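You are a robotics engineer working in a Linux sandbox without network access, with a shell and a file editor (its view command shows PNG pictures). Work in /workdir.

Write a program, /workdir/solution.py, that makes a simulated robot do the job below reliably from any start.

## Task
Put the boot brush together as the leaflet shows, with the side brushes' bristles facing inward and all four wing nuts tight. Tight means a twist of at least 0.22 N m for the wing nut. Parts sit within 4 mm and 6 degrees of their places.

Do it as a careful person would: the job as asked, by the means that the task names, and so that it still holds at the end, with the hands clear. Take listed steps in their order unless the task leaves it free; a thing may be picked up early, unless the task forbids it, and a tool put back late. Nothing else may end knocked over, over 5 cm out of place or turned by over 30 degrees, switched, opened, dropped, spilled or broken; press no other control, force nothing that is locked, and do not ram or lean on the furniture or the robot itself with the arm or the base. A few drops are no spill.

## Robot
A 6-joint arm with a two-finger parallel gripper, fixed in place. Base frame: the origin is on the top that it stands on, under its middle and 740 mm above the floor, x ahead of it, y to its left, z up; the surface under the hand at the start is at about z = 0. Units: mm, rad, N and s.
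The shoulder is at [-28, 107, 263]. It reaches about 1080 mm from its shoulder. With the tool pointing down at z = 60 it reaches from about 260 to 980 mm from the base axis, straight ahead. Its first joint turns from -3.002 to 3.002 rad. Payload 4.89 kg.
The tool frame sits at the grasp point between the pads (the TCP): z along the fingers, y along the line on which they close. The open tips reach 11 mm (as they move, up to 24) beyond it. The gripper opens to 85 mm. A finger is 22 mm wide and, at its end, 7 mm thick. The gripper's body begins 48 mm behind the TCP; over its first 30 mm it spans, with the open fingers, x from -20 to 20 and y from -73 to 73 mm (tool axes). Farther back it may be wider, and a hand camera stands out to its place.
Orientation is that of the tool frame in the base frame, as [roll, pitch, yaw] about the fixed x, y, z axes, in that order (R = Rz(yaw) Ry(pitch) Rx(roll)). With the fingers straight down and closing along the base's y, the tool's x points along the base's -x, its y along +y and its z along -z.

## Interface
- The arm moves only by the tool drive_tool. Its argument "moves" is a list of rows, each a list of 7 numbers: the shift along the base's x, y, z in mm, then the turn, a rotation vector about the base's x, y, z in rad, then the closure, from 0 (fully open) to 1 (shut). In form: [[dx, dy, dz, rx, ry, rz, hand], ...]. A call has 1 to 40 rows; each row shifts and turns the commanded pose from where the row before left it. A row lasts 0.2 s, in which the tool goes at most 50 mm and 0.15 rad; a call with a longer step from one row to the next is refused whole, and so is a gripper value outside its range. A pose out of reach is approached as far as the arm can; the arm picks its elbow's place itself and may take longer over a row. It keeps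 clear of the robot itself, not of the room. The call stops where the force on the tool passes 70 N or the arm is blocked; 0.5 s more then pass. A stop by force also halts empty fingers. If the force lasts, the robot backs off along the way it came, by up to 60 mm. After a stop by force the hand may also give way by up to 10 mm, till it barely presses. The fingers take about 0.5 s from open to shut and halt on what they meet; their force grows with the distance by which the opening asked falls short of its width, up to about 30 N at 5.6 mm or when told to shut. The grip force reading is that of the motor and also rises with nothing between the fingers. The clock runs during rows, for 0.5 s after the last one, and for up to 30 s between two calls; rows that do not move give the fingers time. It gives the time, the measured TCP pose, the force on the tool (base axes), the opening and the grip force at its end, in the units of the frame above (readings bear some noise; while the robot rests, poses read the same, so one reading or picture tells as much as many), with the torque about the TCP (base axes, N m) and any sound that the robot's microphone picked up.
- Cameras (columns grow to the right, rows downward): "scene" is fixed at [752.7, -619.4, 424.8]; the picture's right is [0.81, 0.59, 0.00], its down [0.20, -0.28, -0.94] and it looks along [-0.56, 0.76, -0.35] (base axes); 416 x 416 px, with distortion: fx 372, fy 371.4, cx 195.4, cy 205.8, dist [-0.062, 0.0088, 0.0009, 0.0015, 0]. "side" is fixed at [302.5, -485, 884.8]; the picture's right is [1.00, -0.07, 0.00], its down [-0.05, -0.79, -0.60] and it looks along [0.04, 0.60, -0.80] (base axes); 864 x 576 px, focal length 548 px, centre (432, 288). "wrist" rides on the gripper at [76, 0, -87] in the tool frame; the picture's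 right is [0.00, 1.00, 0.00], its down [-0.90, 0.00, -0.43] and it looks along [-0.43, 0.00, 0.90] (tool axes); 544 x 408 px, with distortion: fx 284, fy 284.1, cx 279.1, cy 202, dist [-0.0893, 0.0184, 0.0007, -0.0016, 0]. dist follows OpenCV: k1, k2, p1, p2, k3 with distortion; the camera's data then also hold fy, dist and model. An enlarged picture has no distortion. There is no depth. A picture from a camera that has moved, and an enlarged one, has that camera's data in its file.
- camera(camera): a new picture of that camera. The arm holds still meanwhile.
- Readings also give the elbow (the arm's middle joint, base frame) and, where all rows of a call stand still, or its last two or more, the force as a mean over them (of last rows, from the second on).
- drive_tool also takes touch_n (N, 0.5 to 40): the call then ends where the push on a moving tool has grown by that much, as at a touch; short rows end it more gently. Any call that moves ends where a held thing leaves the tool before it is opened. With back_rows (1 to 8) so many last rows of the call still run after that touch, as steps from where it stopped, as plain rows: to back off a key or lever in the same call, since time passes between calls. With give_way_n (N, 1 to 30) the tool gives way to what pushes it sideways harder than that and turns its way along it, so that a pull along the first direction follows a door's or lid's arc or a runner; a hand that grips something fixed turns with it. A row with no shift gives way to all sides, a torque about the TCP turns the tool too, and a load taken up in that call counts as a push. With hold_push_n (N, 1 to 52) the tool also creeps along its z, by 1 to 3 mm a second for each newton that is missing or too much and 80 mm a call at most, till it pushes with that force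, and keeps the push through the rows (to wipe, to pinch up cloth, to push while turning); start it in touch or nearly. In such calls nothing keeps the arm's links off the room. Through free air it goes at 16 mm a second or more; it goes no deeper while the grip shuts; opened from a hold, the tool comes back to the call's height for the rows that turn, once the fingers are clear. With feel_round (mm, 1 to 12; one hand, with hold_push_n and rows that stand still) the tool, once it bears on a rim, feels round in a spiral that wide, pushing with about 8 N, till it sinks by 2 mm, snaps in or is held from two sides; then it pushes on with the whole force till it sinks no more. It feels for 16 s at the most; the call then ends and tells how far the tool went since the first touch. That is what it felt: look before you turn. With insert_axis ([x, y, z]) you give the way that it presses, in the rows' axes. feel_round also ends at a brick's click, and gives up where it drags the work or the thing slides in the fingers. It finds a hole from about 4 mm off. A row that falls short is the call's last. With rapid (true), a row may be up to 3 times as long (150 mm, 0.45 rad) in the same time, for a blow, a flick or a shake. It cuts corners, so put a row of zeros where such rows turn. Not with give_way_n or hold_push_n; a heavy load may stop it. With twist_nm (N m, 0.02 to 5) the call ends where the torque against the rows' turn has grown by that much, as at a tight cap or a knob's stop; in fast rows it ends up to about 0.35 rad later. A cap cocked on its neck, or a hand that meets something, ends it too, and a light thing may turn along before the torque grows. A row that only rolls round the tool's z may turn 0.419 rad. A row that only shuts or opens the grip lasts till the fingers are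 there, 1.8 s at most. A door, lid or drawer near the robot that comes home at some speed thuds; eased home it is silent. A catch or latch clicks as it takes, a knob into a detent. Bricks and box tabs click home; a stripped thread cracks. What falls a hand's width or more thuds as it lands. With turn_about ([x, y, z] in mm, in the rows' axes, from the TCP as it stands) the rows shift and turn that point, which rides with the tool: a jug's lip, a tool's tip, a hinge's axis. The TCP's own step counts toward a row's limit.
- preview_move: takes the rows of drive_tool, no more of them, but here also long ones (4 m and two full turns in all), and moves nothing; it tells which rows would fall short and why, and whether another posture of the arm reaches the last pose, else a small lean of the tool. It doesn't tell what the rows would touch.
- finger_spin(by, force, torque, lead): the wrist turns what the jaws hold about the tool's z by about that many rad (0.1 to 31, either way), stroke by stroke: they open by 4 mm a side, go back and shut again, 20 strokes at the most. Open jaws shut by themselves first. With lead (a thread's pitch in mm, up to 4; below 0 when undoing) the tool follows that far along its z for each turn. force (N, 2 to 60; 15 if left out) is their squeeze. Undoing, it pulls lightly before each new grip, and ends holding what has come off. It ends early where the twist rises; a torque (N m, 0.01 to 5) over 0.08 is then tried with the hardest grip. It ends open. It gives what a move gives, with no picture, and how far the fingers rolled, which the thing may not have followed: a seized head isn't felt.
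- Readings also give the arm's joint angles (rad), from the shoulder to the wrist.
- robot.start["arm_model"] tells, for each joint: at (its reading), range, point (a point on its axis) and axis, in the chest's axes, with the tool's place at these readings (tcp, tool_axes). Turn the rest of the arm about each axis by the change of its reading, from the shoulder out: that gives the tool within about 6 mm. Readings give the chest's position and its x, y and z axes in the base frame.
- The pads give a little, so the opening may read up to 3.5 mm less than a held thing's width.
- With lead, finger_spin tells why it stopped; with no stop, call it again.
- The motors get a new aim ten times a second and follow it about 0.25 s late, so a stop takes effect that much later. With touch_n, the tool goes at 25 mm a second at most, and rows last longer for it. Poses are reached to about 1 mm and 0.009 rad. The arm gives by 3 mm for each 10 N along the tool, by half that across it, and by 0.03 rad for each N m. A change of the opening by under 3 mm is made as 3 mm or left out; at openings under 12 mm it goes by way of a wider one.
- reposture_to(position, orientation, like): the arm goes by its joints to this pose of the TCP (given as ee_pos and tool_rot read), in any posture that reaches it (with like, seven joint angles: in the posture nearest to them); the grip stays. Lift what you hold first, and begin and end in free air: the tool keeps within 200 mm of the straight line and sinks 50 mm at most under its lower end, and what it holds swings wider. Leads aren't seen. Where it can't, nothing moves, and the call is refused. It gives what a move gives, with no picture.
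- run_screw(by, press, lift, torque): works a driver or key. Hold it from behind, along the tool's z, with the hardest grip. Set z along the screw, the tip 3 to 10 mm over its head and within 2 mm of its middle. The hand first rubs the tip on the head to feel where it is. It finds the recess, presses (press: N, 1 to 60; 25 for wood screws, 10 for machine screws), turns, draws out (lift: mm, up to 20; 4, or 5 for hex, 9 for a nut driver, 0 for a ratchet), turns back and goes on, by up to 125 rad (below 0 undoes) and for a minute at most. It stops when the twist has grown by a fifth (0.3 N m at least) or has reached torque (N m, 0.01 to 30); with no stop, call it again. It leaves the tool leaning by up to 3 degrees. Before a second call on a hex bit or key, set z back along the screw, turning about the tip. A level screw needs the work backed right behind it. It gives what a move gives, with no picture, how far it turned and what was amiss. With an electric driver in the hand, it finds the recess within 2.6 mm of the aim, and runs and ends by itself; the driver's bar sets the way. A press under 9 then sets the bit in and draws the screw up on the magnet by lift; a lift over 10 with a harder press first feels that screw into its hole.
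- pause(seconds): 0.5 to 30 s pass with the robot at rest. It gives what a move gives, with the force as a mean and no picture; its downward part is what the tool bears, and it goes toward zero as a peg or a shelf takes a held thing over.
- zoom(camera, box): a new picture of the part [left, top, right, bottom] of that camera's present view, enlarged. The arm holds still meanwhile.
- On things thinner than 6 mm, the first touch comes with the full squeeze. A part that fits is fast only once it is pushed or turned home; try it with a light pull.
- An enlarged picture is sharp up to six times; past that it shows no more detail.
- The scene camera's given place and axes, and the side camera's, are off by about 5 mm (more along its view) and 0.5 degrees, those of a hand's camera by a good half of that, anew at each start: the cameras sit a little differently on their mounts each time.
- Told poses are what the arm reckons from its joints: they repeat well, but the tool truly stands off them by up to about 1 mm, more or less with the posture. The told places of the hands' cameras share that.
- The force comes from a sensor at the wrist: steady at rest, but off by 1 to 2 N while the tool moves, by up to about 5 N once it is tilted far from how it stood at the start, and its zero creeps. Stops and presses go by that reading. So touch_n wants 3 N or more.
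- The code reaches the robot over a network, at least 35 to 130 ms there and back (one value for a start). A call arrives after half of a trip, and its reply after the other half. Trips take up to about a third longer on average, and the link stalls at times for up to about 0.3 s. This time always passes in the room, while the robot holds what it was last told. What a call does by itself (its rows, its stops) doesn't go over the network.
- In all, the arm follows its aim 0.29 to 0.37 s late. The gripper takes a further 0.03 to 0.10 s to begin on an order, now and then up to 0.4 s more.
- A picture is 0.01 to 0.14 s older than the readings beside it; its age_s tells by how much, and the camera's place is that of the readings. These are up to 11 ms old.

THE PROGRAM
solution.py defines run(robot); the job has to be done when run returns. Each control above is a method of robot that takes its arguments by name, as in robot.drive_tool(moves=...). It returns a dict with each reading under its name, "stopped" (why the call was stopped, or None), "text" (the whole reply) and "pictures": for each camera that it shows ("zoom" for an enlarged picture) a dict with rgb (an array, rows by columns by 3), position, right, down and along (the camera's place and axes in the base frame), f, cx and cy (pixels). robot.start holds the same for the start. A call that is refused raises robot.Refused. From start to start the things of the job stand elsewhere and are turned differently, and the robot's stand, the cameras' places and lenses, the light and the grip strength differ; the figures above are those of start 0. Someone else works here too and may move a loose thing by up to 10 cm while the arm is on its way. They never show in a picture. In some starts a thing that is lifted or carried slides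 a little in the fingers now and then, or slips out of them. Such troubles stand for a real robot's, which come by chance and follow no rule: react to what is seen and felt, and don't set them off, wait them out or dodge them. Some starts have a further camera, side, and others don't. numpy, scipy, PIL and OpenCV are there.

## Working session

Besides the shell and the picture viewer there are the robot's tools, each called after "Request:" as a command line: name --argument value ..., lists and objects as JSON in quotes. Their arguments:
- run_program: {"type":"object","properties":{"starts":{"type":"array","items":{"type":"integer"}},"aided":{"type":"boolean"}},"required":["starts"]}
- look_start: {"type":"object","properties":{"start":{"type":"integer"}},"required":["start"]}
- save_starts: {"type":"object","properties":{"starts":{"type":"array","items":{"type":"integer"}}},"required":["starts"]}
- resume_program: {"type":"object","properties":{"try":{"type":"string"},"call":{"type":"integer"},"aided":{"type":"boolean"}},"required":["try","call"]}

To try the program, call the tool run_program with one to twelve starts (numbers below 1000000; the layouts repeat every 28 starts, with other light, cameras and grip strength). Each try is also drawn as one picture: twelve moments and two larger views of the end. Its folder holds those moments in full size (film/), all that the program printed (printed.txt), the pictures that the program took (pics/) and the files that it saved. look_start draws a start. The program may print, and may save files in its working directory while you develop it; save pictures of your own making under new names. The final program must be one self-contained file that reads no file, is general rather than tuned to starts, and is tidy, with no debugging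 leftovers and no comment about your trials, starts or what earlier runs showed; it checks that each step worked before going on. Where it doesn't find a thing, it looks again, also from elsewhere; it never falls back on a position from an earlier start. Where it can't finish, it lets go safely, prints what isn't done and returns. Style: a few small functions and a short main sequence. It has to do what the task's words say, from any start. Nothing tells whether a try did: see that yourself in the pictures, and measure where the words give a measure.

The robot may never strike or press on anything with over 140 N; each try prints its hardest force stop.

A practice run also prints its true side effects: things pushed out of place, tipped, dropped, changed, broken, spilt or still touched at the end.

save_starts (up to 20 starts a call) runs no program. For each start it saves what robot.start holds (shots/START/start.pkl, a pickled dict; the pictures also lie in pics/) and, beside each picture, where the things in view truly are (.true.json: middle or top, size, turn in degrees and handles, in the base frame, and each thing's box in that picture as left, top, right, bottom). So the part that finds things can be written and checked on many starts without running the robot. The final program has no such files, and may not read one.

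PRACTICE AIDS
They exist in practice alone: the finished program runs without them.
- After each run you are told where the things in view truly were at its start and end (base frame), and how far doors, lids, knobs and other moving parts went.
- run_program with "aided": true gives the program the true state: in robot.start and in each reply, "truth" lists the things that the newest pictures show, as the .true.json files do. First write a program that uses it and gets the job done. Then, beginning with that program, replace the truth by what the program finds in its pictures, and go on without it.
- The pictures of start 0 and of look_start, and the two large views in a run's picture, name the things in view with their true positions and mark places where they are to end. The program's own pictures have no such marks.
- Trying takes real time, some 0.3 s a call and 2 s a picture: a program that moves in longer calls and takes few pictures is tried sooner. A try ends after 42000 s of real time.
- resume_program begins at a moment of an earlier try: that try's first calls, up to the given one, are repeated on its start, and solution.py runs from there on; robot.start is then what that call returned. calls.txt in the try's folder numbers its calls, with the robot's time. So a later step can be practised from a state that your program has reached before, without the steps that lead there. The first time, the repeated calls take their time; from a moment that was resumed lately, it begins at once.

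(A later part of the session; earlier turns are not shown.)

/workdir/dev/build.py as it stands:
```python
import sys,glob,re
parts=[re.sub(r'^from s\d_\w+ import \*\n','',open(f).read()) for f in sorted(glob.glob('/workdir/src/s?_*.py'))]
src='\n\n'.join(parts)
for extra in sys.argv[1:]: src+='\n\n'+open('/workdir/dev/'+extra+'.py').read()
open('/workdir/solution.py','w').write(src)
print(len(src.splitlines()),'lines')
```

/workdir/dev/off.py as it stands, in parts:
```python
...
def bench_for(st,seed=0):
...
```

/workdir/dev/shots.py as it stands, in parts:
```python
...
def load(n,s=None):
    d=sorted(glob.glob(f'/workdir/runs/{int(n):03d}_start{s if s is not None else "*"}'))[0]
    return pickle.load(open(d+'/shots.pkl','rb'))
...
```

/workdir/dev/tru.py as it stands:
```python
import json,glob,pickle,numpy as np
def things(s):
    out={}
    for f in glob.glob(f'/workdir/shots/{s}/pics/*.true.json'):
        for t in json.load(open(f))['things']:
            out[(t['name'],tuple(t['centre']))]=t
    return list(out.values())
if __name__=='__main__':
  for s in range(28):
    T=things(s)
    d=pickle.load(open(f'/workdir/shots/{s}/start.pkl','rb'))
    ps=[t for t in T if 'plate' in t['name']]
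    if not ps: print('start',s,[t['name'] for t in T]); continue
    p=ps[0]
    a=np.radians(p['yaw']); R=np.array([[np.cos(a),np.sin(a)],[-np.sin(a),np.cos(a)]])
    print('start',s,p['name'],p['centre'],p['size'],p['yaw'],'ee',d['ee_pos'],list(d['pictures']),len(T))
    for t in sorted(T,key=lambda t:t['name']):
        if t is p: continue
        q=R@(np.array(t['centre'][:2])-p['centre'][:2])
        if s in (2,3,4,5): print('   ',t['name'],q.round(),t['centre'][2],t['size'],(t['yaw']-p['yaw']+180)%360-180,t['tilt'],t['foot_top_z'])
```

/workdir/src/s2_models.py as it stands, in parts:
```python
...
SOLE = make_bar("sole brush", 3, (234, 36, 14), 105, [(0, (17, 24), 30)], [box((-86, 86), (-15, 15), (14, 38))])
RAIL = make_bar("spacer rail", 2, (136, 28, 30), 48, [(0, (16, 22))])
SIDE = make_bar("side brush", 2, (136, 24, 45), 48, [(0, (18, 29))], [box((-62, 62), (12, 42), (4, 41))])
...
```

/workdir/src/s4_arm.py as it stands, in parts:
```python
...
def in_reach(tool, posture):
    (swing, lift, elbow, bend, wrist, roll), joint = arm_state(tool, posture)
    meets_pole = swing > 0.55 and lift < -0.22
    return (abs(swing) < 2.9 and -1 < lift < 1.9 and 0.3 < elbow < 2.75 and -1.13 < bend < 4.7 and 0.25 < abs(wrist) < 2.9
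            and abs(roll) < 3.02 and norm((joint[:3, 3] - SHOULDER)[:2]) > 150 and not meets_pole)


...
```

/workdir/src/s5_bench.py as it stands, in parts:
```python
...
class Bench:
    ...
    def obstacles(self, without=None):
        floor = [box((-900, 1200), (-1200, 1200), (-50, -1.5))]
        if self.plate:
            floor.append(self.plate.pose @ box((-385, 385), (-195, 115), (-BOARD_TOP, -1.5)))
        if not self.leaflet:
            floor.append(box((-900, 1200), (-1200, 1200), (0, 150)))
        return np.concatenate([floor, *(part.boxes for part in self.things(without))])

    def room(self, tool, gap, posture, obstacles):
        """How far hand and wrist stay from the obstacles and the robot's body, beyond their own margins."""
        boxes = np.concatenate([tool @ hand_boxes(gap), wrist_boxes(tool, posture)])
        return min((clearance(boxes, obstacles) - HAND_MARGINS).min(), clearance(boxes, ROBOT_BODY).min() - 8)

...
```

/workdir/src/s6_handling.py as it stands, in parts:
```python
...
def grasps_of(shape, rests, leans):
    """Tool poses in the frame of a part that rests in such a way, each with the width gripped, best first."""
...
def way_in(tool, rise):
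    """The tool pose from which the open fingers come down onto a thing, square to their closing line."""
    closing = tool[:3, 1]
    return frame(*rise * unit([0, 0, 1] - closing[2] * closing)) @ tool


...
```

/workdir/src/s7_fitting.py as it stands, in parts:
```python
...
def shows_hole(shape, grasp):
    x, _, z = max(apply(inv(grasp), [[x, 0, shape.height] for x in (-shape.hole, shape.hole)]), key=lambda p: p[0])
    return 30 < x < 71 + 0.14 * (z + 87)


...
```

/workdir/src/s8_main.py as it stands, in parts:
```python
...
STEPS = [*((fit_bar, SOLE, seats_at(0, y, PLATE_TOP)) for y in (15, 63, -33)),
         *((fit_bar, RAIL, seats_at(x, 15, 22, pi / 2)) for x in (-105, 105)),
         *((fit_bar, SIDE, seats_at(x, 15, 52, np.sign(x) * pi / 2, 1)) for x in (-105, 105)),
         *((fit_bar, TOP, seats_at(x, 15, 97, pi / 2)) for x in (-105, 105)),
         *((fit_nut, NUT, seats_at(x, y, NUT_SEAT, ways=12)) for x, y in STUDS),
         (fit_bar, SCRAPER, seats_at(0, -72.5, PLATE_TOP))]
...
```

```bash
cd /workdir; python3 dev/build.py; cd dev; cat > d1.py <<'E'
from off import *
b=bench_for(0)
for step,shape,seats in STEPS[:3]:
    part=[p for p in b.loose if p.shape is shape][0]; part.pose=b.plate.pose@seats[0]; b.loose.remove(part); b.fitted.append(part)
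step,shape,seats=STEPS[3]
part=[p for p in b.loose if p.shape is shape][0]
G=grasps_of(shape,shape.rests[:1],(0,.2,.4,.6))
g=[g for g in G if shows_hole(shape,g[0])]
print(len(G),len(g))
ob=b.obstacles(part)
for gr,w in g[:8]:
    t=b.plate.pose@seats[0]@gr
    print(gr[:3,3],w,[ (in_reach(t,1), round(b.room(way_in(t,r),gap,1,ob),1)) for r,gap in ((0,w),(0,w+4),(25,w+4),(50,w+4))])
E
python3 d1.py; grep -n "def approach" -A32 src_v1/s6_handling.py
```

```text
1099 lines
176 126
[ 0.   0.  39.6] 28.0 [(True, np.float64(-2.0)), (True, np.float64(-4.0)), (True, np.float64(17.3)), (True, np.float64(24.0))]
[ 0.   0.  39.6] 28.0 [(True, np.float64(-2.0)), (True, np.float64(-4.0)), (True, np.float64(17.3)), (True, np.float64(24.0))]
[-6.9  0.  39.6] 28.0 [(True, np.float64(-2.0)), (True, np.float64(-4.0)), (True, np.float64(17.1)), (True, np.float64(17.1))]
[-6.9  0.  39.6] 28.0 [(True, np.float64(-2.0)), (True, np.float64(-4.0)), (True, np.float64(17.1)), (True, np.float64(17.1))]
[ 6.9  0.  39.6] 28.0 [(True, np.float64(-2.0)), (True, np.float64(-4.0)), (True, np.float64(14.1)), (True, np.float64(17.1))]
[ 6.9  0.  39.6] 28.0 [(True, np.float64(-2.0)), (True, np.float64(-4.0)), (True, np.float64(14.1)), (True, np.float64(17.1))]
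[ 0.   0.  45.6] 28.0 [(True, np.float64(-2.0)), (True, np.float64(-1.7)), (True, np.float64(21.0)), (True, np.float64(24.0))]
[ 0.   0.  45.6] 28.0 [(True, np.float64(-2.0)), (True, np.float64(-1.7)), (True, np.float64(21.0)), (True, np.float64(24.0))]
```

```bash
cd /workdir; sed -i 's/\[(0, (16, 22))\]/[(0, (16, 24.5))]/' src/s2_models.py; python3 dev/build.py; cd dev; (python3 off.py $(seq 0 2 27) > o1.txt 2>&1 &  python3 off.py $(seq 1 2 27) > o2.txt 2>&1; wait); sort -n o1.txt o2.txt | cut -c1-420
```

```text
1099 lines
0 3s flips 1 
1 3s flips 1 wing(-298,-95|-172|89) l0.2>wing(-282,-102|124|0); wing(-336,-217|-100|89) l0.0>wing(-320,-144|0|89); wing(-320,-149|0|89) l0.2>wing(-322,-157|145|0)
2 2s flips 2 wing(-365,-105|35|89) l0.2>wing(-323,-100|100|0)
3 3s flips 1 wing(-357,-104|2|89) l0.2>wing(-322,-102|145|0)
4 4s flips 2 wing(-199,-93|-36|89) l0.2>wing(-202,-102|145|0); wing(-322,-96|28|89) l0.2>wing(-323,-100|100|0); wing(-342,129|16|89) l0.3>wing(-320,71|0|89); wing(-320,66|0|89) l0.2>wing(-323,60|100|0)
5 7s flips 2 sole(-245,-212|0|0) lean 0.6; FAIL no sole brush can be taken: ['sole(0,-198|0|0)']; wing(-179,-151|-169|89) l0.4>wing(-203,-45|100|0); wing(-347,-126|122|89) l0.2>wing(-323,-155|100|0); wing(-296,-277|-89|89) l0.2>wing(-282,-102|145|0); wing(-394,-116|91|89) l0.6>wing(-320,-89|0|89); wing(-320,-98|0|89) l0.1>wing(-323,-100|79|0)
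6 3s flips 1 sole(0,-148|0|0) lean 0.6; sole(-245,-162|0|0) lean 0.4; wing(-246,-113|2|89) l0.2>wing(-242,-47|145|0); wing(-315,-76|-95|89) l0.2>wing(-282,-102|145|0); wing(-376,-106|-148|89) l0.2>wing(-322,-102|124|0)
7 4s flips 1 wing(-173,-76|-134|89) l0.0>wing(-200,-89|0|89); wing(-200,-94|0|89) l0.2>wing(-202,-102|145|0); wing(-317,-79|115|89) l0.2>wing(-282,-102|145|0); wing(-374,-92|-98|89) l0.1>wing(-322,-102|145|0)
8 4s flips 1 wing(-174,-60|-5|89) l0.4>wing(-202,8|145|0); wing(-246,-78|-133|89) l0.2>wing(-242,-102|124|0); wing(-352,-68|27|89) l0.2>wing(-322,-47|145|0); wing(-328,-235|124|89) l0.2>wing(-322,-157|124|0)
9 3s flips 1 wing(-206,-75|76|89) l0.2>wing(-202,-47|124|0)
10 3s flips 1 wing(-288,-100|-24|89) l0.2>wing(-242,-102|145|0); wing(-357,-78|141|89) l0.2>wing(-322,-102|145|0)
11 3s flips 1 wing(-337,-68|8|89) l0.2>wing(-322,-47|124|0); wing(-336,-215|-66|89) l0.2>wing(-322,-157|124|0)
12 4s flips 1 wing(-170,-87|62|89) l0.0>wing(-200,-89|0|89); wing(-200,-94|0|89) l0.2>wing(-202,-102|145|0); wing(-324,-103|-68|89) l0.2>wing(-322,-102|124|0); wing(-347,-214|69|89) l0.2>wing(-322,-157|145|0)
13 3s flips 1 sole(0,-148|0|0) lean 0.6; sole(-245,-162|0|0) lean 0.4; wing(-231,-87|-55|89) l0.2>wing(-242,-47|145|0)
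14 3s flips 1 sole(0,-147|0|0) lean 0.6; sole(-245,-162|0|0) lean 0.4; wing(-235,-111|-109|89) l0.2>wing(-282,-102|145|0); wing(-395,-83|97|89) l0.2>wing(-322,-102|124|0)
15 3s flips 1 wing(-173,-110|-122|89) l0.2>wing(-202,-102|145|0); wing(-354,-119|-178|89) l0.2>wing(-322,-157|145|0)
16 3s flips 1 wing(-280,-92|-72|89) l0.2>wing(-282,-102|145|0); wing(-298,-230|12|89) l0.2>wing(-282,-157|145|0)
17 6s flips 2 FAIL no line up: ['spac(190,30|0|0)']; FAIL no line up: ['side(271,32|180|0)']; wing(-172,-89|-61|89) l0.2>wing(-203,-45|79|0); wing(-287,-60|-6|89) l0.2>wing(-283,-45|79|0); wing(-329,-217|-146|89) l0.6>wing(-291,-45|90|89); wing(-286,-45|90|89) l0.2>wing(-283,-45|100|0); wing(-365,-73|29|89) l0.2>wing(-323,-45|100|0)
18 3s flips 1 sole(0,-148|0|0) lean 0.6; sole(-245,-162|0|0) lean 0.4; wing(-333,-74|88|89) l0.2>wing(-322,-102|145|0)
19 2s flips 1 
20 3s flips 1 wing(-305,-230|-20|89) l0.2>wing(-322,-157|145|0); wing(-365,-80|-106|89) l0.2>wing(-322,-102|124|0)
21 3s flips 1 wing(-195,-105|87|89) l0.2>wing(-202,-102|124|0)
22 4s flips 3 sole(0,-147|0|0) lean 0.6; sole(-245,-162|0|0) lean 0.4; wing(-358,-100|91|89) l0.2>wing(-322,-102|145|0); wing(-299,-209|173|89) l0.4>wing(-282,-102|145|0); wing(-395,-162|74|89) l0.6>wing(-328,-147|44|89); wing(-321,-154|44|89) l0.2>wing(-322,-157|124|0)
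23 3s flips 1 wing(-257,-78|134|89) l0.2>wing(-242,-102|145|0); wing(-346,-78|14|89) l0.2>wing(-322,-47|124|0)
24 4s flips 1 sole(0,-147|0|0) lean 0.6; sole(-245,-162|0|0) lean 0.4; wing(-171,-81|-24|89) l0.1>wing(-203,-45|100|0); wing(-341,-205|171|89) l0.6>wing(-291,-100|90|89); wing(-286,-100|90|89) l0.2>wing(-282,-102|124|0); wing(-384,-133|-92|89) l0.2>wing(-322,-157|124|0)
25 3s flips 1 sole(0,-147|0|0) lean 0.6; sole(-245,-162|0|0) lean 0.4; wing(-275,5|21|89) l0.4>wing(-282,8|145|0); wing(-296,-88|178|89) l0.2>wing(-282,-102|124|0)
26 3s flips 1 wing(-321,-108|155|89) l0.2>wing(-322,-102|145|0); wing(-317,-221|-92|89) l0.2>wing(-322,-157|124|0)
27 3s flips 1 wing(-258,-96|55|89) l0.2>wing(-242,-102|124|0); wing(-320,-102|-66|89) l0.2>wing(-282,-102|145|0); wing(-377,-96|-92|89) l0.2>wing(-322,-102|124|0)
```

```bash
cd /workdir; ls runs; ls shots/5 shots/5/pics 2>/dev/null; cat dev/tru.py; cd dev; python3 - <<'E'
from tru import things
for st in (5,17):
    for t in things(st): print(st,t['name'],t['centre'],t.get('size'),t['yaw'],t['tilt'])
E
```

```text
003_start0
004_start0
005_start5
006_start0
007_start1
007_start16
007_start19
007_start24
007_start6
008_start0
009_start0
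010_start0
011_start0
012_start0
013_start0
014_start1
014_start11
014_start16
014_start19
014_start2
014_start24
014_start3
014_start4
014_start6
014_start9
015_start27
015_start6
015_start7
015_start8
016_start22
016_start6
016_start7
016_start8
shots/5:
pics
start.pkl

shots/5/pics:
000_scene.json
000_scene.png
000_scene.true.json
000_side.json
000_side.png
000_side.true.json
000_wrist.json
000_wrist.png
000_wrist.true.json
import json,glob,pickle,numpy as np
def things(s):
    out={}
    for f in glob.glob(f'/workdir/shots/{s}/pics/*.true.json'):
        for t in json.load(open(f))['things']:
            out[(t['name'],tuple(t['centre']))]=t
    return list(out.values())
if __name__=='__main__':
  for s in range(28):
    T=things(s)
    d=pickle.load(open(f'/workdir/shots/{s}/start.pkl','rb'))
    ps=[t for t in T if 'plate' in t['name']]
    if not ps: print('start',s,[t['name'] for t in T]); continue
    p=ps[0]
    a=np.radians(p['yaw']); R=np.array([[np.cos(a),np.sin(a)],[-np.sin(a),np.cos(a)]])
    print('start',s,p['name'],p['centre'],p['size'],p['yaw'],'ee',d['ee_pos'],list(d['pictures']),len(T))
    for t in sorted(T,key=lambda t:t['name']):
        if t is p: continue
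        q=R@(np.array(t['centre'][:2])-p['centre'][:2])
        if s in (2,3,4,5): print('   ',t['name'],q.round(),t['centre'][2],t['size'],(t['yaw']-p['yaw']+180)%360-180,t['tilt'],t['foot_top_z'])
5 mud scraper bar [255.0, -340.0, 29.0] [150.0, 16.0, 40.0] -90.0 0
5 sole brush [197.0, -70.0, 28.0] [234.0, 36.0, 38.0] -90.0 0
5 sole brush [183.0, 175.0, 28.0] [234.0, 36.0, 38.0] -90.0 0
5 sole brush [136.0, -339.0, 27.0] [234.0, 36.0, 38.0] -126.0 5
5 spacer rail [375.0, 120.0, 24.0] [28.0, 136.0, 30.0] -90.0 0
5 side brush [375.0, 200.0, 32.0] [54.0, 136.0, 45.0] -90.0 0
5 top bar [375.0, 280.0, 15.0] [28.0, 136.0, 12.0] -90.0 0
5 spacer rail [356.0, -254.0, 24.0] [28.0, 136.0, 30.0] 101.0 0
5 side brush [375.0, -340.0, 32.0] [54.0, 136.0, 45.0] 90.0 0
5 top bar [375.0, -420.0, 15.0] [28.0, 136.0, 12.0] -90.0 0
5 wing nut [269.0, 276.0, 18.0] [42.0, 17.0, 21.0] 32.0 90
5 wing nut [118.0, 227.0, 9.0] [42.0, 17.0, 21.0] -179.0 90
5 wing nut [279.0, 323.0, 10.0] [42.0, 17.0, 21.0] 2.0 82
5 wing nut [245.0, 109.0, 18.0] [42.0, 17.0, 21.0] 101.0 90
17 mud scraper bar [607.0, -200.0, 29.0] [150.0, 16.0, 40.0] 116.0 0
17 sole brush [366.0, -16.0, 28.0] [234.0, 36.0, 38.0] -45.0 0
17 sole brush [182.0, 147.0, 28.0] [234.0, 36.0, 38.0] -45.0 0
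17 sole brush [443.0, -270.0, 24.0] [234.0, 36.0, 38.0] 89.0 3
17 spacer rail [357.0, 244.0, 24.0] [28.0, 136.0, 30.0] -45.0 0
17 side brush [300.0, 301.0, 32.0] [54.0, 136.0, 45.0] -45.0 0
17 top bar [244.0, 357.0, 15.0] [28.0, 136.0, 12.0] -45.0 0
17 spacer rail [626.0, -25.0, 24.0] [28.0, 136.0, 30.0] -45.0 0
17 side brush [683.0, -82.0, 32.0] [54.0, 136.0, 45.0] 135.0 0
17 top bar [739.0, -138.0, 15.0] [28.0, 136.0, 12.0] -45.0 0
17 wing nut [160.0, 293.0, 18.0] [42.0, 17.0, 21.0] -16.0 90
17 wing nut [84.0, 168.0, 9.0] [42.0, 17.0, 21.0] 169.0 90
17 wing nut [224.0, 248.0, 18.0] [42.0, 17.0, 21.0] -52.0 90
17 wing nut [285.0, 147.0, 18.0] [42.0, 17.0, 21.0] -106.0 90
17 boot brush leaflet [654.0, 235.0, 133.0] [420.0, 193.0, 265.0] -44.0 0
17 boot brush plate [470.0, 88.0, 67.0] [270.0, 174.0, 117.0] -45.0 0
```

View /workdir/shots/5/pics/000_side.png

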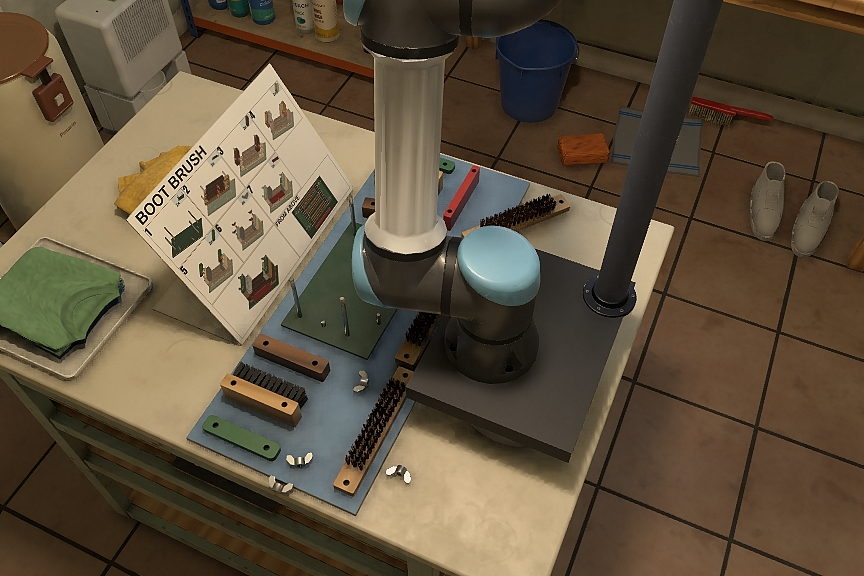

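```bash
cd /workdir; cat runs/005_start5/printed.txt | head -20; python3 - <<'E'
import pickle,numpy as np
np.set_printoptions(suppress=True,precision=1)
for s in (0,5,17,6):
    d=pickle.load(open(f'shots/{s}/start.pkl','rb'))
    print(s,d['chest position'],d['ee_pos'],[ (np.round(j['point']).tolist()) for j in d['arm_model']['joints']][:3] if 'joints' in d['arm_model'] else d['arm_model'].keys())
E
```

```text
[197, -70, 35] {'stopped': None, 'text': "would fall short: row 1 (row 1: the arm would meet the robot's body; short by 151.0 mm and 1.012 rad; no clear posture reaches the last pose from here)", 'would fall short': "row 1 (row 1: the arm would meet the robot's body; short by 151.0 mm and 1.012 rad; no clear posture reaches the last pose from here)", 'truth': [{'name': 'mud scraper bar', 'centre': [255.0, -340.0, 29.0], 'size': [150.0, 16.0, 40.0], 'yaw': -90.0, 'tilt': 0, 'foot_top_z': [9.0, 49.0]}, {'name': 'sole brush', 'centre': [197.0, -70.0, 28.0], 'size': [234.0, 36.0, 38.0], 'yaw': -90.0, 'tilt': 0, 'foot_top_z': [9.0, 47.0]}, {'name': 'sole brush', 'centre': [183.0, 175.0, 28.0], 'size': [234.0, 36.0, 38.0], 'yaw': -90.0, 'tilt': 0, 'foot_top_z': [9.0, 47.0]}, {'name': 'sole brush', 'centre': [136.0, -339.0, 27.0], 'size': [234.0, 36.0, 38.0], 'yaw': -126.0, 'tilt': 5, 'foot_top_z': [0.0, 53.0]}, {'name': 'spacer rail', 'centre': [375.0, 120.0, 24.0], 'size': [28.0, 136.0, 30.0], 'yaw': -90.0, 'tilt': 0, 'foot_top_z': [9.0, 39.0]}, {'name': 'side brush', 'centre': [375.0, 200.0, 32.0], 'size': [54.0, 136.0, 45.0], 'yaw': -90.0, 'tilt': 0, 'foot_top_z': [9.0, 54.0]}, {'name': 'top bar', 'centre': [375.0, 280.0, 15.0], 'size': [28.0, 136.0, 12.0], 'yaw': -90.0, 'tilt': 0, 'foot_top_z': [9.0, 21.0]}, {'name': 'spacer rail', 'centre': [356.0, -254.0, 24.0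], 'size': [28.0, 136.0, 30.0], 'yaw': 101.0, 'tilt': 0, 'foot_top_z': [9.0, 39.0]}, {'name': 'side brush', 'centre': [375.0, -340.0, 32.0], 'size': [54.0, 136.0, 45.0], 'yaw': 90.0, 'tilt': 0, 'foot_top_z': [9.0, 54.0]}, {'name': 'top bar', 'centre': [375.0, -420.0, 15.0], 'size': [28.0, 136.0, 12.0], 'yaw': -90.0, 'tilt': 0, 'foot_top_z': [9.0, 21.0]}, {'name': 'wing nut', 'centre': [269.0, 276.0, 18.0], 'size': [42.0, 17.0, 21.0], 'yaw': 32.0, 'tilt': 90, 'foot_top_z': [9.0, 26.0]}, {'name': 'wing nut', 'centre': [118.0, 227.0, 9.0], 'size': [42.0, 17.0, 21.0], 'yaw': -179.0, 'tilt': 90, 'foot_top_z': [0.0, 17.0]}, {'name': 'wing nut', 'centre': [279.0, 323.0, 10.0], 'size': [42.0, 17.0, 21.0], 'yaw': 2.0, 'tilt': 82, 'foot_top_z': [0.0, 20.0]}, {'name': 'wing nut', 'centre': [245.0, 109.0, 18.0], 'size': [42.0, 17.0, 21.0], 'yaw': 101.0, 'tilt': 90, 'foot_top_z': [9.0, 26.0]}, {'name': 'boot brush plate', 'centre': [345.0, -70.0, 67.0], 'size': [270.0, 174.0, 117.0], 'yaw': -90.0, 'tilt': 0, 'foot_top_z': [9.0, 126.0]}, {'name': 'blue work board', 'centre': [305.0, -70.0, 5.0], 'size': [770.0, 310.0, 9.0], 'yaw': -90.0, 'tilt': 0, 'foot_top_z': [0.0, 9.0]}]}
[197, -70, 35] {'stopped': None, 'text': "would fall short: row 1 (row 1: the arm would meet the robot's body; short by 151.0 mm and 1.012 rad; no clear posture reaches the last pose from here)", 'would fall short': "row 1 (row 1: the arm would meet the robot's body; short by 151.0 mm and 1.012 rad; no clear posture reaches the last pose from here)", 'truth': [{'name': 'mud scraper bar', 'centre': [255.0, -340.0, 29.0], 'size': [150.0, 16.0, 40.0], 'yaw': -90.0, 'tilt': 0, 'foot_top_z': [9.0, 49.0]}, {'name': 'sole brush', 'centre': [197.0, -70.0, 28.0], 'size': [234.0, 36.0, 38.0], 'yaw': -90.0, 'tilt': 0, 'foot_top_z':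 [9.0, 47.0]}, {'name': 'sole brush', 'centre': [183.0, 175.0, 28.0], 'size': [234.0, 36.0, 38.0], 'yaw': -90.0, 'tilt': 0, 'foot_top_z': [9.0, 47.0]}, {'name': 'sole brush', 'centre': [136.0, -339.0, 27.0], 'size': [234.0, 36.0, 38.0], 'yaw': -126.0, 'tilt': 5, 'foot_top_z': [0.0, 53.0]}, {'name': 'spacer rail', 'centre': [375.0, 120.0, 24.0], 'size': [28.0, 136.0, 30.0], 'yaw': -90.0, 'tilt': 0, 'foot_top_z': [9.0, 39.0]}, {'name': 'side brush', 'centre': [375.0, 200.0, 32.0], 'size': [54.0, 136.0, 45.0], 'yaw': -90.0, 'tilt': 0, 'foot_top_z': [9.0, 54.0]}, {'name': 'top bar', 'centre': [375.0, 280.0, 15.0], 'size': [28.0, 136.0, 12.0], 'yaw': -90.0, 'tilt': 0, 'foot_top_z': [9.0, 21.0]}, {'name': 'spacer rail', 'centre': [356.0, -254.0, 24.0], 'size': [28.0, 136.0, 30.0], 'yaw': 101.0, 'tilt': 0, 'foot_top_z': [9.0, 39.0]}, {'name': 'side brush', 'centre': [375.0, -340.0, 32.0], 'size': [54.0, 136.0, 45.0], 'yaw': 90.0, 'tilt': 0, 'foot_top_z': [9.0, 54.0]}, {'name': 'top bar', 'centre': [375.0, -420.0, 15.0], 'size': [28.0, 136.0, 12.0], 'yaw': -90.0, 'tilt': 0, 'foot_top_z': [9.0, 21.0]}, {'name': 'wing nut', 'centre': [269.0, 276.0, 18.0], 'size': [42.0, 17.0, 21.0], 'yaw': 32.0, 'tilt': 90, 'foot_top_z': [9.0, 26.0]}, {'name': 'wing nut', 'centre': [118.0, 227.0, 9.0], 'size': [42.0, 17.0, 21.0], 'yaw': -179.0, 'tilt': 90, 'foot_top_z': [0.0, 17.0]}, {'name': 'wing nut', 'centre': [279.0, 323.0, 10.0], 'size': [42.0, 17.0, 21.0], 'yaw': 2.0, 'tilt': 82, 'foot_top_z': [0.0, 20.0]}, {'name': 'wing nut', 'centre': [245.0, 109.0, 18.0], 'size': [42.0, 17.0, 21.0], 'yaw': 101.0, 'tilt': 90, 'foot_top_z': [9.0, 26.0]}, {'name': 'boot brush plate', 'centre': [345.0, -70.0, 67.0], 'size': [270.0, 174.0, 117.0], 'yaw': -90.0, 'tilt': 0, 'foot_top_z': [9.0, 126.0]}, {'name':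 'blue work board', 'centre': [305.0, -70.0, 5.0], 'size': [770.0, 310.0, 9.0], 'yaw': -90.0, 'tilt': 0, 'foot_top_z': [0.0, 9.0]}]}
[247, -70, 35] {'stopped': None, 'text': "would fall short: row 1 (row 1: the arm would meet the robot's body; short by 118.0 mm and 0.89 rad; another posture of the arm reaches the last pose)", 'would fall short': "row 1 (row 1: the arm would meet the robot's body; short by 118.0 mm and 0.89 rad; another posture of the arm reaches the last pose)", 'truth': [{'name': 'mud scraper bar', 'centre': [255.0, -340.0, 29.0], 'size': [150.0, 16.0, 40.0], 'yaw': -90.0, 'tilt': 0, 'foot_top_z': [9.0, 49.0]}, {'name': 'sole brush', 'centre': [197.0, -70.0, 28.0], 'size': [234.0, 36.0, 38.0], 'yaw': -90.0, 'tilt': 0, 'foot_top_z': [9.0, 47.0]}, {'name': 'sole brush', 'centre': [183.0, 175.0, 28.0], 'size': [234.0, 36.0, 38.0], 'yaw': -90.0, 'tilt': 0, 'foot_top_z': [9.0, 47.0]}, {'name': 'sole brush', 'centre': [136.0, -339.0, 27.0], 'size': [234.0, 36.0, 38.0], 'yaw': -126.0, 'tilt': 5, 'foot_top_z': [0.0, 53.0]}, {'name': 'spacer rail', 'centre': [375.0, 120.0, 24.0], 'size': [28.0, 136.0, 30.0], 'yaw': -90.0, 'tilt': 0, 'foot_top_z': [9.0, 39.0]}, {'name': 'side brush', 'centre': [375.0, 200.0, 32.0], 'size': [54.0, 136.0, 45.0], 'yaw': -90.0, 'tilt': 0, 'foot_top_z': [9.0, 54.0]}, {'name': 'top bar', 'centre': [375.0, 280.0, 15.0], 'size': [28.0, 136.0, 12.0], 'yaw': -90.0, 'tilt': 0, 'foot_top_z': [9.0, 21.0]}, {'name': 'spacer rail', 'centre': [356.0, -254.0, 24.0], 'size': [28.0, 136.0, 30.0], 'yaw': 101.0, 'tilt': 0, 'foot_top_z': [9.0, 39.0]}, {'name': 'side brush', 'centre': [375.0, -340.0, 32.0], 'size': [54.0, 136.0, 45.0], 'yaw': 90.0, 'tilt': 0, 'foot_top_z': [9.0, 54.0]}, {'name': 'top bar', 'centre': [375.0, -420.0, 15.0], 'size': [28.0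, 136.0, 12.0], 'yaw': -90.0, 'tilt': 0, 'foot_top_z': [9.0, 21.0]}, {'name': 'wing nut', 'centre': [269.0, 276.0, 18.0], 'size': [42.0, 17.0, 21.0], 'yaw': 32.0, 'tilt': 90, 'foot_top_z': [9.0, 26.0]}, {'name': 'wing nut', 'centre': [118.0, 227.0, 9.0], 'size': [42.0, 17.0, 21.0], 'yaw': -179.0, 'tilt': 90, 'foot_top_z': [0.0, 17.0]}, {'name': 'wing nut', 'centre': [279.0, 323.0, 10.0], 'size': [42.0, 17.0, 21.0], 'yaw': 2.0, 'tilt': 82, 'foot_top_z': [0.0, 20.0]}, {'name': 'wing nut', 'centre': [245.0, 109.0, 18.0], 'size': [42.0, 17.0, 21.0], 'yaw': 101.0, 'tilt': 90, 'foot_top_z': [9.0, 26.0]}, {'name': 'boot brush plate', 'centre': [345.0, -70.0, 67.0], 'size': [270.0, 174.0, 117.0], 'yaw': -90.0, 'tilt': 0, 'foot_top_z': [9.0, 126.0]}, {'name': 'blue work board', 'centre': [305.0, -70.0, 5.0], 'size': [770.0, 310.0, 9.0], 'yaw': -90.0, 'tilt': 0, 'foot_top_z': [0.0, 9.0]}]}
[224, 125, 35] {'stopped': None, 'text': "would fall short: row 1 (row 1: the arm would meet the robot's body; short by 145.0 mm and 0.471 rad; another posture of the arm reaches the last pose)", 'would fall short': "row 1 (row 1: the arm would meet the robot's body; short by 145.0 mm and 0.471 rad; another posture of the arm reaches the last pose)", 'truth': [{'name': 'mud scraper bar', 'centre': [255.0, -340.0, 29.0], 'size': [150.0, 16.0, 40.0], 'yaw': -90.0, 'tilt': 0, 'foot_top_z': [9.0, 49.0]}, {'name': 'sole brush', 'centre': [197.0, -70.0, 28.0], 'size': [234.0, 36.0, 38.0], 'yaw': -90.0, 'tilt': 0, 'foot_top_z': [9.0, 47.0]}, {'name': 'sole brush', 'centre': [183.0, 175.0, 28.0], 'size': [234.0, 36.0, 38.0], 'yaw': -90.0, 'tilt': 0, 'foot_top_z': [9.0, 47.0]}, {'name': 'sole brush', 'centre': [136.0, -339.0, 27.0], 'size': [234.0, 36.0, 38.0], 'yaw': -126.0, 'tilt': 5, 'foot_top_z': [0.0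, 53.0]}, {'name': 'spacer rail', 'centre': [375.0, 120.0, 24.0], 'size': [28.0, 136.0, 30.0], 'yaw': -90.0, 'tilt': 0, 'foot_top_z': [9.0, 39.0]}, {'name': 'side brush', 'centre': [375.0, 200.0, 32.0], 'size': [54.0, 136.0, 45.0], 'yaw': -90.0, 'tilt': 0, 'foot_top_z': [9.0, 54.0]}, {'name': 'top bar', 'centre': [375.0, 280.0, 15.0], 'size': [28.0, 136.0, 12.0], 'yaw': -90.0, 'tilt': 0, 'foot_top_z': [9.0, 21.0]}, {'name': 'spacer rail', 'centre': [356.0, -254.0, 24.0], 'size': [28.0, 136.0, 30.0], 'yaw': 101.0, 'tilt': 0, 'foot_top_z': [9.0, 39.0]}, {'name': 'side brush', 'centre': [375.0, -340.0, 32.0], 'size': [54.0, 136.0, 45.0], 'yaw': 90.0, 'tilt': 0, 'foot_top_z': [9.0, 54.0]}, {'name': 'top bar', 'centre': [375.0, -420.0, 15.0], 'size': [28.0, 136.0, 12.0], 'yaw': -90.0, 'tilt': 0, 'foot_top_z': [9.0, 21.0]}, {'name': 'wing nut', 'centre': [269.0, 276.0, 18.0], 'size': [42.0, 17.0, 21.0], 'yaw': 32.0, 'tilt': 90, 'foot_top_z': [9.0, 26.0]}, {'name': 'wing nut', 'centre': [118.0, 227.0, 9.0], 'size': [42.0, 17.0, 21.0], 'yaw': -179.0, 'tilt': 90, 'foot_top_z': [0.0, 17.0]}, {'name': 'wing nut', 'centre': [279.0, 323.0, 10.0], 'size': [42.0, 17.0, 21.0], 'yaw': 2.0, 'tilt': 82, 'foot_top_z': [0.0, 20.0]}, {'name': 'wing nut', 'centre': [245.0, 109.0, 18.0], 'size': [42.0, 17.0, 21.0], 'yaw': 101.0, 'tilt': 90, 'foot_top_z': [9.0, 26.0]}, {'name': 'boot brush plate', 'centre': [345.0, -70.0, 67.0], 'size': [270.0, 174.0, 117.0], 'yaw': -90.0, 'tilt': 0, 'foot_top_z': [9.0, 126.0]}, {'name': 'blue work board', 'centre': [305.0, -70.0, 5.0], 'size': [770.0, 310.0, 9.0], 'yaw': -90.0, 'tilt': 0, 'foot_top_z': [0.0, 9.0]}]}
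[300, 0, 60] {'stopped': None, 'text': "would fall short: row 1 (row 1: the arm would meet the robot's body; short by 56.0 mm and 0.0 rad; another posture of the arm reaches the last pose)", 'would fall short': "row 1 (row 1: the arm would meet the robot's body; short by 56.0 mm and 0.0 rad; another posture of the arm reaches the last pose)", 'truth': [{'name': 'mud scraper bar', 'centre': [255.0, -340.0, 29.0], 'size': [150.0, 16.0, 40.0], 'yaw': -90.0, 'tilt': 0, 'foot_top_z': [9.0, 49.0]}, {'name': 'sole brush', 'centre': [197.0, -70.0, 28.0], 'size': [234.0, 36.0, 38.0], 'yaw': -90.0, 'tilt': 0, 'foot_top_z': [9.0, 47.0]}, {'name': 'sole brush', 'centre': [183.0, 175.0, 28.0], 'size': [234.0, 36.0, 38.0], 'yaw': -90.0, 'tilt': 0, 'foot_top_z': [9.0, 47.0]}, {'name': 'sole brush', 'centre': [136.0, -339.0, 27.0], 'size': [234.0, 36.0, 38.0], 'yaw': -126.0, 'tilt': 5, 'foot_top_z': [0.0, 53.0]}, {'name': 'spacer rail', 'centre': [375.0, 120.0, 24.0], 'size': [28.0, 136.0, 30.0], 'yaw': -90.0, 'tilt': 0, 'foot_top_z': [9.0, 39.0]}, {'name': 'side brush', 'centre': [375.0, 200.0, 32.0], 'size': [54.0, 136.0, 45.0], 'yaw': -90.0, 'tilt': 0, 'foot_top_z': [9.0, 54.0]}, {'name': 'top bar', 'centre': [375.0, 280.0, 15.0], 'size': [28.0, 136.0, 12.0], 'yaw': -90.0, 'tilt': 0, 'foot_top_z': [9.0, 21.0]}, {'name': 'spacer rail', 'centre': [356.0, -254.0, 24.0], 'size': [28.0, 136.0, 30.0], 'yaw': 101.0, 'tilt': 0, 'foot_top_z': [9.0, 39.0]}, {'name': 'side brush', 'centre': [375.0, -340.0, 32.0], 'size': [54.0, 136.0, 45.0], 'yaw': 90.0, 'tilt': 0, 'foot_top_z': [9.0, 54.0]}, {'name': 'top bar', 'centre': [375.0, -420.0, 15.0], 'size': [28.0, 136.0, 12.0], 'yaw': -90.0, 'tilt': 0, 'foot_top_z': [9.0, 21.0]}, {'name': 'wing nut', 'centre': [269.0, 276.0, 18.0], 'size': [42.0, 17.0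, 21.0], 'yaw': 32.0, 'tilt': 90, 'foot_top_z': [9.0, 26.0]}, {'name': 'wing nut', 'centre': [118.0, 227.0, 9.0], 'size': [42.0, 17.0, 21.0], 'yaw': -179.0, 'tilt': 90, 'foot_top_z': [0.0, 17.0]}, {'name': 'wing nut', 'centre': [279.0, 323.0, 10.0], 'size': [42.0, 17.0, 21.0], 'yaw': 2.0, 'tilt': 82, 'foot_top_z': [0.0, 20.0]}, {'name': 'wing nut', 'centre': [245.0, 109.0, 18.0], 'size': [42.0, 17.0, 21.0], 'yaw': 101.0, 'tilt': 90, 'foot_top_z': [9.0, 26.0]}, {'name': 'boot brush plate', 'centre': [345.0, -70.0, 67.0], 'size': [270.0, 174.0, 117.0], 'yaw': -90.0, 'tilt': 0, 'foot_top_z': [9.0, 126.0]}, {'name': 'blue work board', 'centre': [305.0, -70.0, 5.0], 'size': [770.0, 310.0, 9.0], 'yaw': -90.0, 'tilt': 0, 'foot_top_z': [0.0, 9.0]}]}
[280, 0, 60] {'stopped': None, 'text': "would fall short: row 1 (row 1: the arm would meet the robot's body; short by 71.0 mm and 0.0 rad; another posture of the arm reaches the last pose)", 'would fall short': "row 1 (row 1: the arm would meet the robot's body; short by 71.0 mm and 0.0 rad; another posture of the arm reaches the last pose)", 'truth': [{'name': 'mud scraper bar', 'centre': [255.0, -340.0, 29.0], 'size': [150.0, 16.0, 40.0], 'yaw': -90.0, 'tilt': 0, 'foot_top_z': [9.0, 49.0]}, {'name': 'sole brush', 'centre': [197.0, -70.0, 28.0], 'size': [234.0, 36.0, 38.0], 'yaw': -90.0, 'tilt': 0, 'foot_top_z': [9.0, 47.0]}, {'name': 'sole brush', 'centre': [183.0, 175.0, 28.0], 'size': [234.0, 36.0, 38.0], 'yaw': -90.0, 'tilt': 0, 'foot_top_z': [9.0, 47.0]}, {'name': 'sole brush', 'centre': [136.0, -339.0, 27.0], 'size': [234.0, 36.0, 38.0], 'yaw': -126.0, 'tilt': 5, 'foot_top_z': [0.0, 53.0]}, {'name': 'spacer rail', 'centre': [375.0, 120.0, 24.0], 'size': [28.0, 136.0, 30.0], 'yaw': -90.0, 'tilt': 0, 'foot_top_z': [9.0, 39.0]},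 {'name': 'side brush', 'centre': [375.0, 200.0, 32.0], 'size': [54.0, 136.0, 45.0], 'yaw': -90.0, 'tilt': 0, 'foot_top_z': [9.0, 54.0]}, {'name': 'top bar', 'centre': [375.0, 280.0, 15.0], 'size': [28.0, 136.0, 12.0], 'yaw': -90.0, 'tilt': 0, 'foot_top_z': [9.0, 21.0]}, {'name': 'spacer rail', 'centre': [356.0, -254.0, 24.0], 'size': [28.0, 136.0, 30.0], 'yaw': 101.0, 'tilt': 0, 'foot_top_z': [9.0, 39.0]}, {'name': 'side brush', 'centre': [375.0, -340.0, 32.0], 'size': [54.0, 136.0, 45.0], 'yaw': 90.0, 'tilt': 0, 'foot_top_z': [9.0, 54.0]}, {'name': 'top bar', 'centre': [375.0, -420.0, 15.0], 'size': [28.0, 136.0, 12.0], 'yaw': -90.0, 'tilt': 0, 'foot_top_z': [9.0, 21.0]}, {'name': 'wing nut', 'centre': [269.0, 276.0, 18.0], 'size': [42.0, 17.0, 21.0], 'yaw': 32.0, 'tilt': 90, 'foot_top_z': [9.0, 26.0]}, {'name': 'wing nut', 'centre': [118.0, 227.0, 9.0], 'size': [42.0, 17.0, 21.0], 'yaw': -179.0, 'tilt': 90, 'foot_top_z': [0.0, 17.0]}, {'name': 'wing nut', 'centre': [279.0, 323.0, 10.0], 'size': [42.0, 17.0, 21.0], 'yaw': 2.0, 'tilt': 82, 'foot_top_z': [0.0, 20.0]}, {'name': 'wing nut', 'centre': [245.0, 109.0, 18.0], 'size': [42.0, 17.0, 21.0], 'yaw': 101.0, 'tilt': 90, 'foot_top_z': [9.0, 26.0]}, {'name': 'boot brush plate', 'centre': [345.0, -70.0, 67.0], 'size': [270.0, 174.0, 117.0], 'yaw': -90.0, 'tilt': 0, 'foot_top_z': [9.0, 126.0]}, {'name': 'blue work board', 'centre': [305.0, -70.0, 5.0], 'size': [770.0, 310.0, 9.0], 'yaw': -90.0, 'tilt': 0, 'foot_top_z': [0.0, 9.0]}]}
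[260, 0, 60] {'stopped': None, 'text': "would fall short: row 1 (row 1: the arm would meet the robot's body; short by 84.0 mm and 0.0 rad; another posture of the arm reaches the last pose)", 'would fall short': "row 1 (row 1: the arm would meet the robot's body; short by 84.0 mm and 0.0 rad; another posture of the arm reaches the last pose)", 'truth': [{'name': 'mud scraper bar', 'centre': [255.0, -340.0, 29.0], 'size': [150.0, 16.0, 40.0], 'yaw': -90.0, 'tilt': 0, 'foot_top_z': [9.0, 49.0]}, {'name': 'sole brush', 'centre': [197.0, -70.0, 28.0], 'size': [234.0, 36.0, 38.0], 'yaw': -90.0, 'tilt': 0, 'foot_top_z': [9.0, 47.0]}, {'name': 'sole brush', 'centre': [183.0, 175.0, 28.0], 'size': [234.0, 36.0, 38.0], 'yaw': -90.0, 'tilt': 0, 'foot_top_z': [9.0, 47.0]}, {'name': 'sole brush', 'centre': [136.0, -339.0, 27.0], 'size': [234.0, 36.0, 38.0], 'yaw': -126.0, 'tilt': 5, 'foot_top_z': [0.0, 53.0]}, {'name': 'spacer rail', 'centre': [375.0, 120.0, 24.0], 'size': [28.0, 136.0, 30.0], 'yaw': -90.0, 'tilt': 0, 'foot_top_z': [9.0, 39.0]}, {'name': 'side brush', 'centre': [375.0, 200.0, 32.0], 'size': [54.0, 136.0, 45.0], 'yaw': -90.0, 'tilt': 0, 'foot_top_z': [9.0, 54.0]}, {'name': 'top bar', 'centre': [375.0, 280.0, 15.0], 'size': [28.0, 136.0, 12.0], 'yaw': -90.0, 'tilt': 0, 'foot_top_z': [9.0, 21.0]}, {'name': 'spacer rail', 'centre': [356.0, -254.0, 24.0], 'size': [28.0, 136.0, 30.0], 'yaw': 101.0, 'tilt': 0, 'foot_top_z': [9.0, 39.0]}, {'name': 'side brush', 'centre': [375.0, -340.0, 32.0], 'size': [54.0, 136.0, 45.0], 'yaw': 90.0, 'tilt': 0, 'foot_top_z': [9.0, 54.0]}, {'name': 'top bar', 'centre': [375.0, -420.0, 15.0], 'size': [28.0, 136.0, 12.0], 'yaw': -90.0, 'tilt': 0, 'foot_top_z': [9.0, 21.0]}, {'name': 'wing nut', 'centre': [269.0, 276.0, 18.0], 'size': [42.0, 17.0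, 21.0], 'yaw': 32.0, 'tilt': 90, 'foot_top_z': [9.0, 26.0]}, {'name': 'wing nut', 'centre': [118.0, 227.0, 9.0], 'size': [42.0, 17.0, 21.0], 'yaw': -179.0, 'tilt': 90, 'foot_top_z': [0.0, 17.0]}, {'name': 'wing nut', 'centre': [279.0, 323.0, 10.0], 'size': [42.0, 17.0, 21.0], 'yaw': 2.0, 'tilt': 82, 'foot_top_z': [0.0, 20.0]}, {'name': 'wing nut', 'centre': [245.0, 109.0, 18.0], 'size': [42.0, 17.0, 21.0], 'yaw': 101.0, 'tilt': 90, 'foot_top_z': [9.0, 26.0]}, {'name': 'boot brush plate', 'centre': [345.0, -70.0, 67.0], 'size': [270.0, 174.0, 117.0], 'yaw': -90.0, 'tilt': 0, 'foot_top_z': [9.0, 126.0]}, {'name': 'blue work board', 'centre': [305.0, -70.0, 5.0], 'size': [770.0, 310.0, 9.0], 'yaw': -90.0, 'tilt': 0, 'foot_top_z': [0.0, 9.0]}]}
[240, 0, 60] {'stopped': None, 'text': "would fall short: row 1 (row 1: the arm would meet the robot's body; short by 98.0 mm and 0.0 rad; no clear posture reaches the last pose from here; it does with the tool turned by [-0.192, 0.192, 0.0] rad about the base axes)", 'would fall short': "row 1 (row 1: the arm would meet the robot's body; short by 98.0 mm and 0.0 rad; no clear posture reaches the last pose from here; it does with the tool turned by [-0.192, 0.192, 0.0] rad about the base axes)", 'truth': [{'name': 'mud scraper bar', 'centre': [255.0, -340.0, 29.0], 'size': [150.0, 16.0, 40.0], 'yaw': -90.0, 'tilt': 0, 'foot_top_z': [9.0, 49.0]}, {'name': 'sole brush', 'centre': [197.0, -70.0, 28.0], 'size': [234.0, 36.0, 38.0], 'yaw': -90.0, 'tilt': 0, 'foot_top_z': [9.0, 47.0]}, {'name': 'sole brush', 'centre': [183.0, 175.0, 28.0], 'size': [234.0, 36.0, 38.0], 'yaw': -90.0, 'tilt': 0, 'foot_top_z': [9.0, 47.0]}, {'name': 'sole brush', 'centre': [136.0, -339.0, 27.0], 'size': [234.0, 36.0, 38.0], 'yaw': -126.0, 'tilt': 5, 'foot_top_z':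 [0.0, 53.0]}, {'name': 'spacer rail', 'centre': [375.0, 120.0, 24.0], 'size': [28.0, 136.0, 30.0], 'yaw': -90.0, 'tilt': 0, 'foot_top_z': [9.0, 39.0]}, {'name': 'side brush', 'centre': [375.0, 200.0, 32.0], 'size': [54.0, 136.0, 45.0], 'yaw': -90.0, 'tilt': 0, 'foot_top_z': [9.0, 54.0]}, {'name': 'top bar', 'centre': [375.0, 280.0, 15.0], 'size': [28.0, 136.0, 12.0], 'yaw': -90.0, 'tilt': 0, 'foot_top_z': [9.0, 21.0]}, {'name': 'spacer rail', 'centre': [356.0, -254.0, 24.0], 'size': [28.0, 136.0, 30.0], 'yaw': 101.0, 'tilt': 0, 'foot_top_z': [9.0, 39.0]}, {'name': 'side brush', 'centre': [375.0, -340.0, 32.0], 'size': [54.0, 136.0, 45.0], 'yaw': 90.0, 'tilt': 0, 'foot_top_z': [9.0, 54.0]}, {'name': 'top bar', 'centre': [375.0, -420.0, 15.0], 'size': [28.0, 136.0, 12.0], 'yaw': -90.0, 'tilt': 0, 'foot_top_z': [9.0, 21.0]}, {'name': 'wing nut', 'centre': [269.0, 276.0, 18.0], 'size': [42.0, 17.0, 21.0], 'yaw': 32.0, 'tilt': 90, 'foot_top_z': [9.0, 26.0]}, {'name': 'wing nut', 'centre': [118.0, 227.0, 9.0], 'size': [42.0, 17.0, 21.0], 'yaw': -179.0, 'tilt': 90, 'foot_top_z': [0.0, 17.0]}, {'name': 'wing nut', 'centre': [279.0, 323.0, 10.0], 'size': [42.0, 17.0, 21.0], 'yaw': 2.0, 'tilt': 82, 'foot_top_z': [0.0, 20.0]}, {'name': 'wing nut', 'centre': [245.0, 109.0, 18.0], 'size': [42.0, 17.0, 21.0], 'yaw': 101.0, 'tilt': 90, 'foot_top_z': [9.0, 26.0]}, {'name': 'boot brush plate', 'centre': [345.0, -70.0, 67.0], 'size': [270.0, 174.0, 117.0], 'yaw': -90.0, 'tilt': 0, 'foot_top_z': [9.0, 126.0]}, {'name': 'blue work board', 'centre': [305.0, -70.0, 5.0], 'size': [770.0, 310.0, 9.0], 'yaw': -90.0, 'tilt': 0, 'foot_top_z': [0.0, 9.0]}]}
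[220, 0, 60] {'stopped': None, 'text': "would fall short: row 1 (row 1: the arm would meet the robot's body; short by 112.0 mm and 0.0 rad; no clear posture reaches the last pose from here; it does with the tool turned by [0.0, 0.262, 0.0] rad about the base axes)", 'would fall short': "row 1 (row 1: the arm would meet the robot's body; short by 112.0 mm and 0.0 rad; no clear posture reaches the last pose from here; it does with the tool turned by [0.0, 0.262, 0.0] rad about the base axes)", 'truth': [{'name': 'mud scraper bar', 'centre': [255.0, -340.0, 29.0], 'size': [150.0, 16.0, 40.0], 'yaw': -90.0, 'tilt': 0, 'foot_top_z': [9.0, 49.0]}, {'name': 'sole brush', 'centre': [197.0, -70.0, 28.0], 'size': [234.0, 36.0, 38.0], 'yaw': -90.0, 'tilt': 0, 'foot_top_z': [9.0, 47.0]}, {'name': 'sole brush', 'centre': [183.0, 175.0, 28.0], 'size': [234.0, 36.0, 38.0], 'yaw': -90.0, 'tilt': 0, 'foot_top_z': [9.0, 47.0]}, {'name': 'sole brush', 'centre': [136.0, -339.0, 27.0], 'size': [234.0, 36.0, 38.0], 'yaw': -126.0, 'tilt': 5, 'foot_top_z': [0.0, 53.0]}, {'name': 'spacer rail', 'centre': [375.0, 120.0, 24.0], 'size': [28.0, 136.0, 30.0], 'yaw': -90.0, 'tilt': 0, 'foot_top_z': [9.0, 39.0]}, {'name': 'side brush', 'centre': [375.0, 200.0, 32.0], 'size': [54.0, 136.0, 45.0], 'yaw': -90.0, 'tilt': 0, 'foot_top_z': [9.0, 54.0]}, {'name': 'top bar', 'centre': [375.0, 280.0, 15.0], 'size': [28.0, 136.0, 12.0], 'yaw': -90.0, 'tilt': 0, 'foot_top_z': [9.0, 21.0]}, {'name': 'spacer rail', 'centre': [356.0, -254.0, 24.0], 'size': [28.0, 136.0, 30.0], 'yaw': 101.0, 'tilt': 0, 'foot_top_z': [9.0, 39.0]}, {'name': 'side brush', 'centre': [375.0, -340.0, 32.0], 'size': [54.0, 136.0, 45.0], 'yaw': 90.0, 'tilt': 0, 'foot_top_z': [9.0, 54.0]}, {'name': 'top bar', 'centre': [375.0, -420.0, 15.0],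 'size': [28.0, 136.0, 12.0], 'yaw': -90.0, 'tilt': 0, 'foot_top_z': [9.0, 21.0]}, {'name': 'wing nut', 'centre': [269.0, 276.0, 18.0], 'size': [42.0, 17.0, 21.0], 'yaw': 32.0, 'tilt': 90, 'foot_top_z': [9.0, 26.0]}, {'name': 'wing nut', 'centre': [118.0, 227.0, 9.0], 'size': [42.0, 17.0, 21.0], 'yaw': -179.0, 'tilt': 90, 'foot_top_z': [0.0, 17.0]}, {'name': 'wing nut', 'centre': [279.0, 323.0, 10.0], 'size': [42.0, 17.0, 21.0], 'yaw': 2.0, 'tilt': 82, 'foot_top_z': [0.0, 20.0]}, {'name': 'wing nut', 'centre': [245.0, 109.0, 18.0], 'size': [42.0, 17.0, 21.0], 'yaw': 101.0, 'tilt': 90, 'foot_top_z': [9.0, 26.0]}, {'name': 'boot brush plate', 'centre': [345.0, -70.0, 67.0], 'size': [270.0, 174.0, 117.0], 'yaw': -90.0, 'tilt': 0, 'foot_top_z': [9.0, 126.0]}, {'name': 'blue work board', 'centre': [305.0, -70.0, 5.0], 'size': [770.0, 310.0, 9.0], 'yaw': -90.0, 'tilt': 0, 'foot_top_z': [0.0, 9.0]}]}
clock: 8.2
ee_pos: [330.4, -70.5, 199.4]
tool_rot: [3.136, 0.005, -1.572]
wrist_force: [0.5, 0.6, 0.3]
wrist_torque: [-0.08, 0.08, -0.01]
finger_gap: 85.2
grip_force: 0.1
joint angles: [-0.756, -0.461, 0.0, 2.573, 2.103, 1.571, -2.325]
elbow: [-72.8, 135.0, 643.9]
joints allow a turn about the tool's z of: [5.236, -0.698]
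chest position: [-0.0, -0.0, 263.0]
0 [0.1, 0.0, 262.8] [426.0, 474.3, 289.4] dict_keys(['at', 'range', 'point', 'axis', 'slides', 'tcp', 'tool_axes'])
5 [-0.0, -0.0, 263.0] [329.2, -529.1, 346.6] dict_keys(['at', 'range', 'point', 'axis', 'slides', 'tcp', 'tool_axes'])
17 [-0.0, 0.1, 263.0] [492.8, 354.7, 336.7] dict_keys(['at', 'range', 'point', 'axis', 'slides', 'tcp', 'tool_axes'])
6 [0.0, -0.0, 263.0] [458.2, -285.1, 337.6] dict_keys(['at', 'range', 'point', 'axis', 'slides', 'tcp', 'tool_axes'])
```

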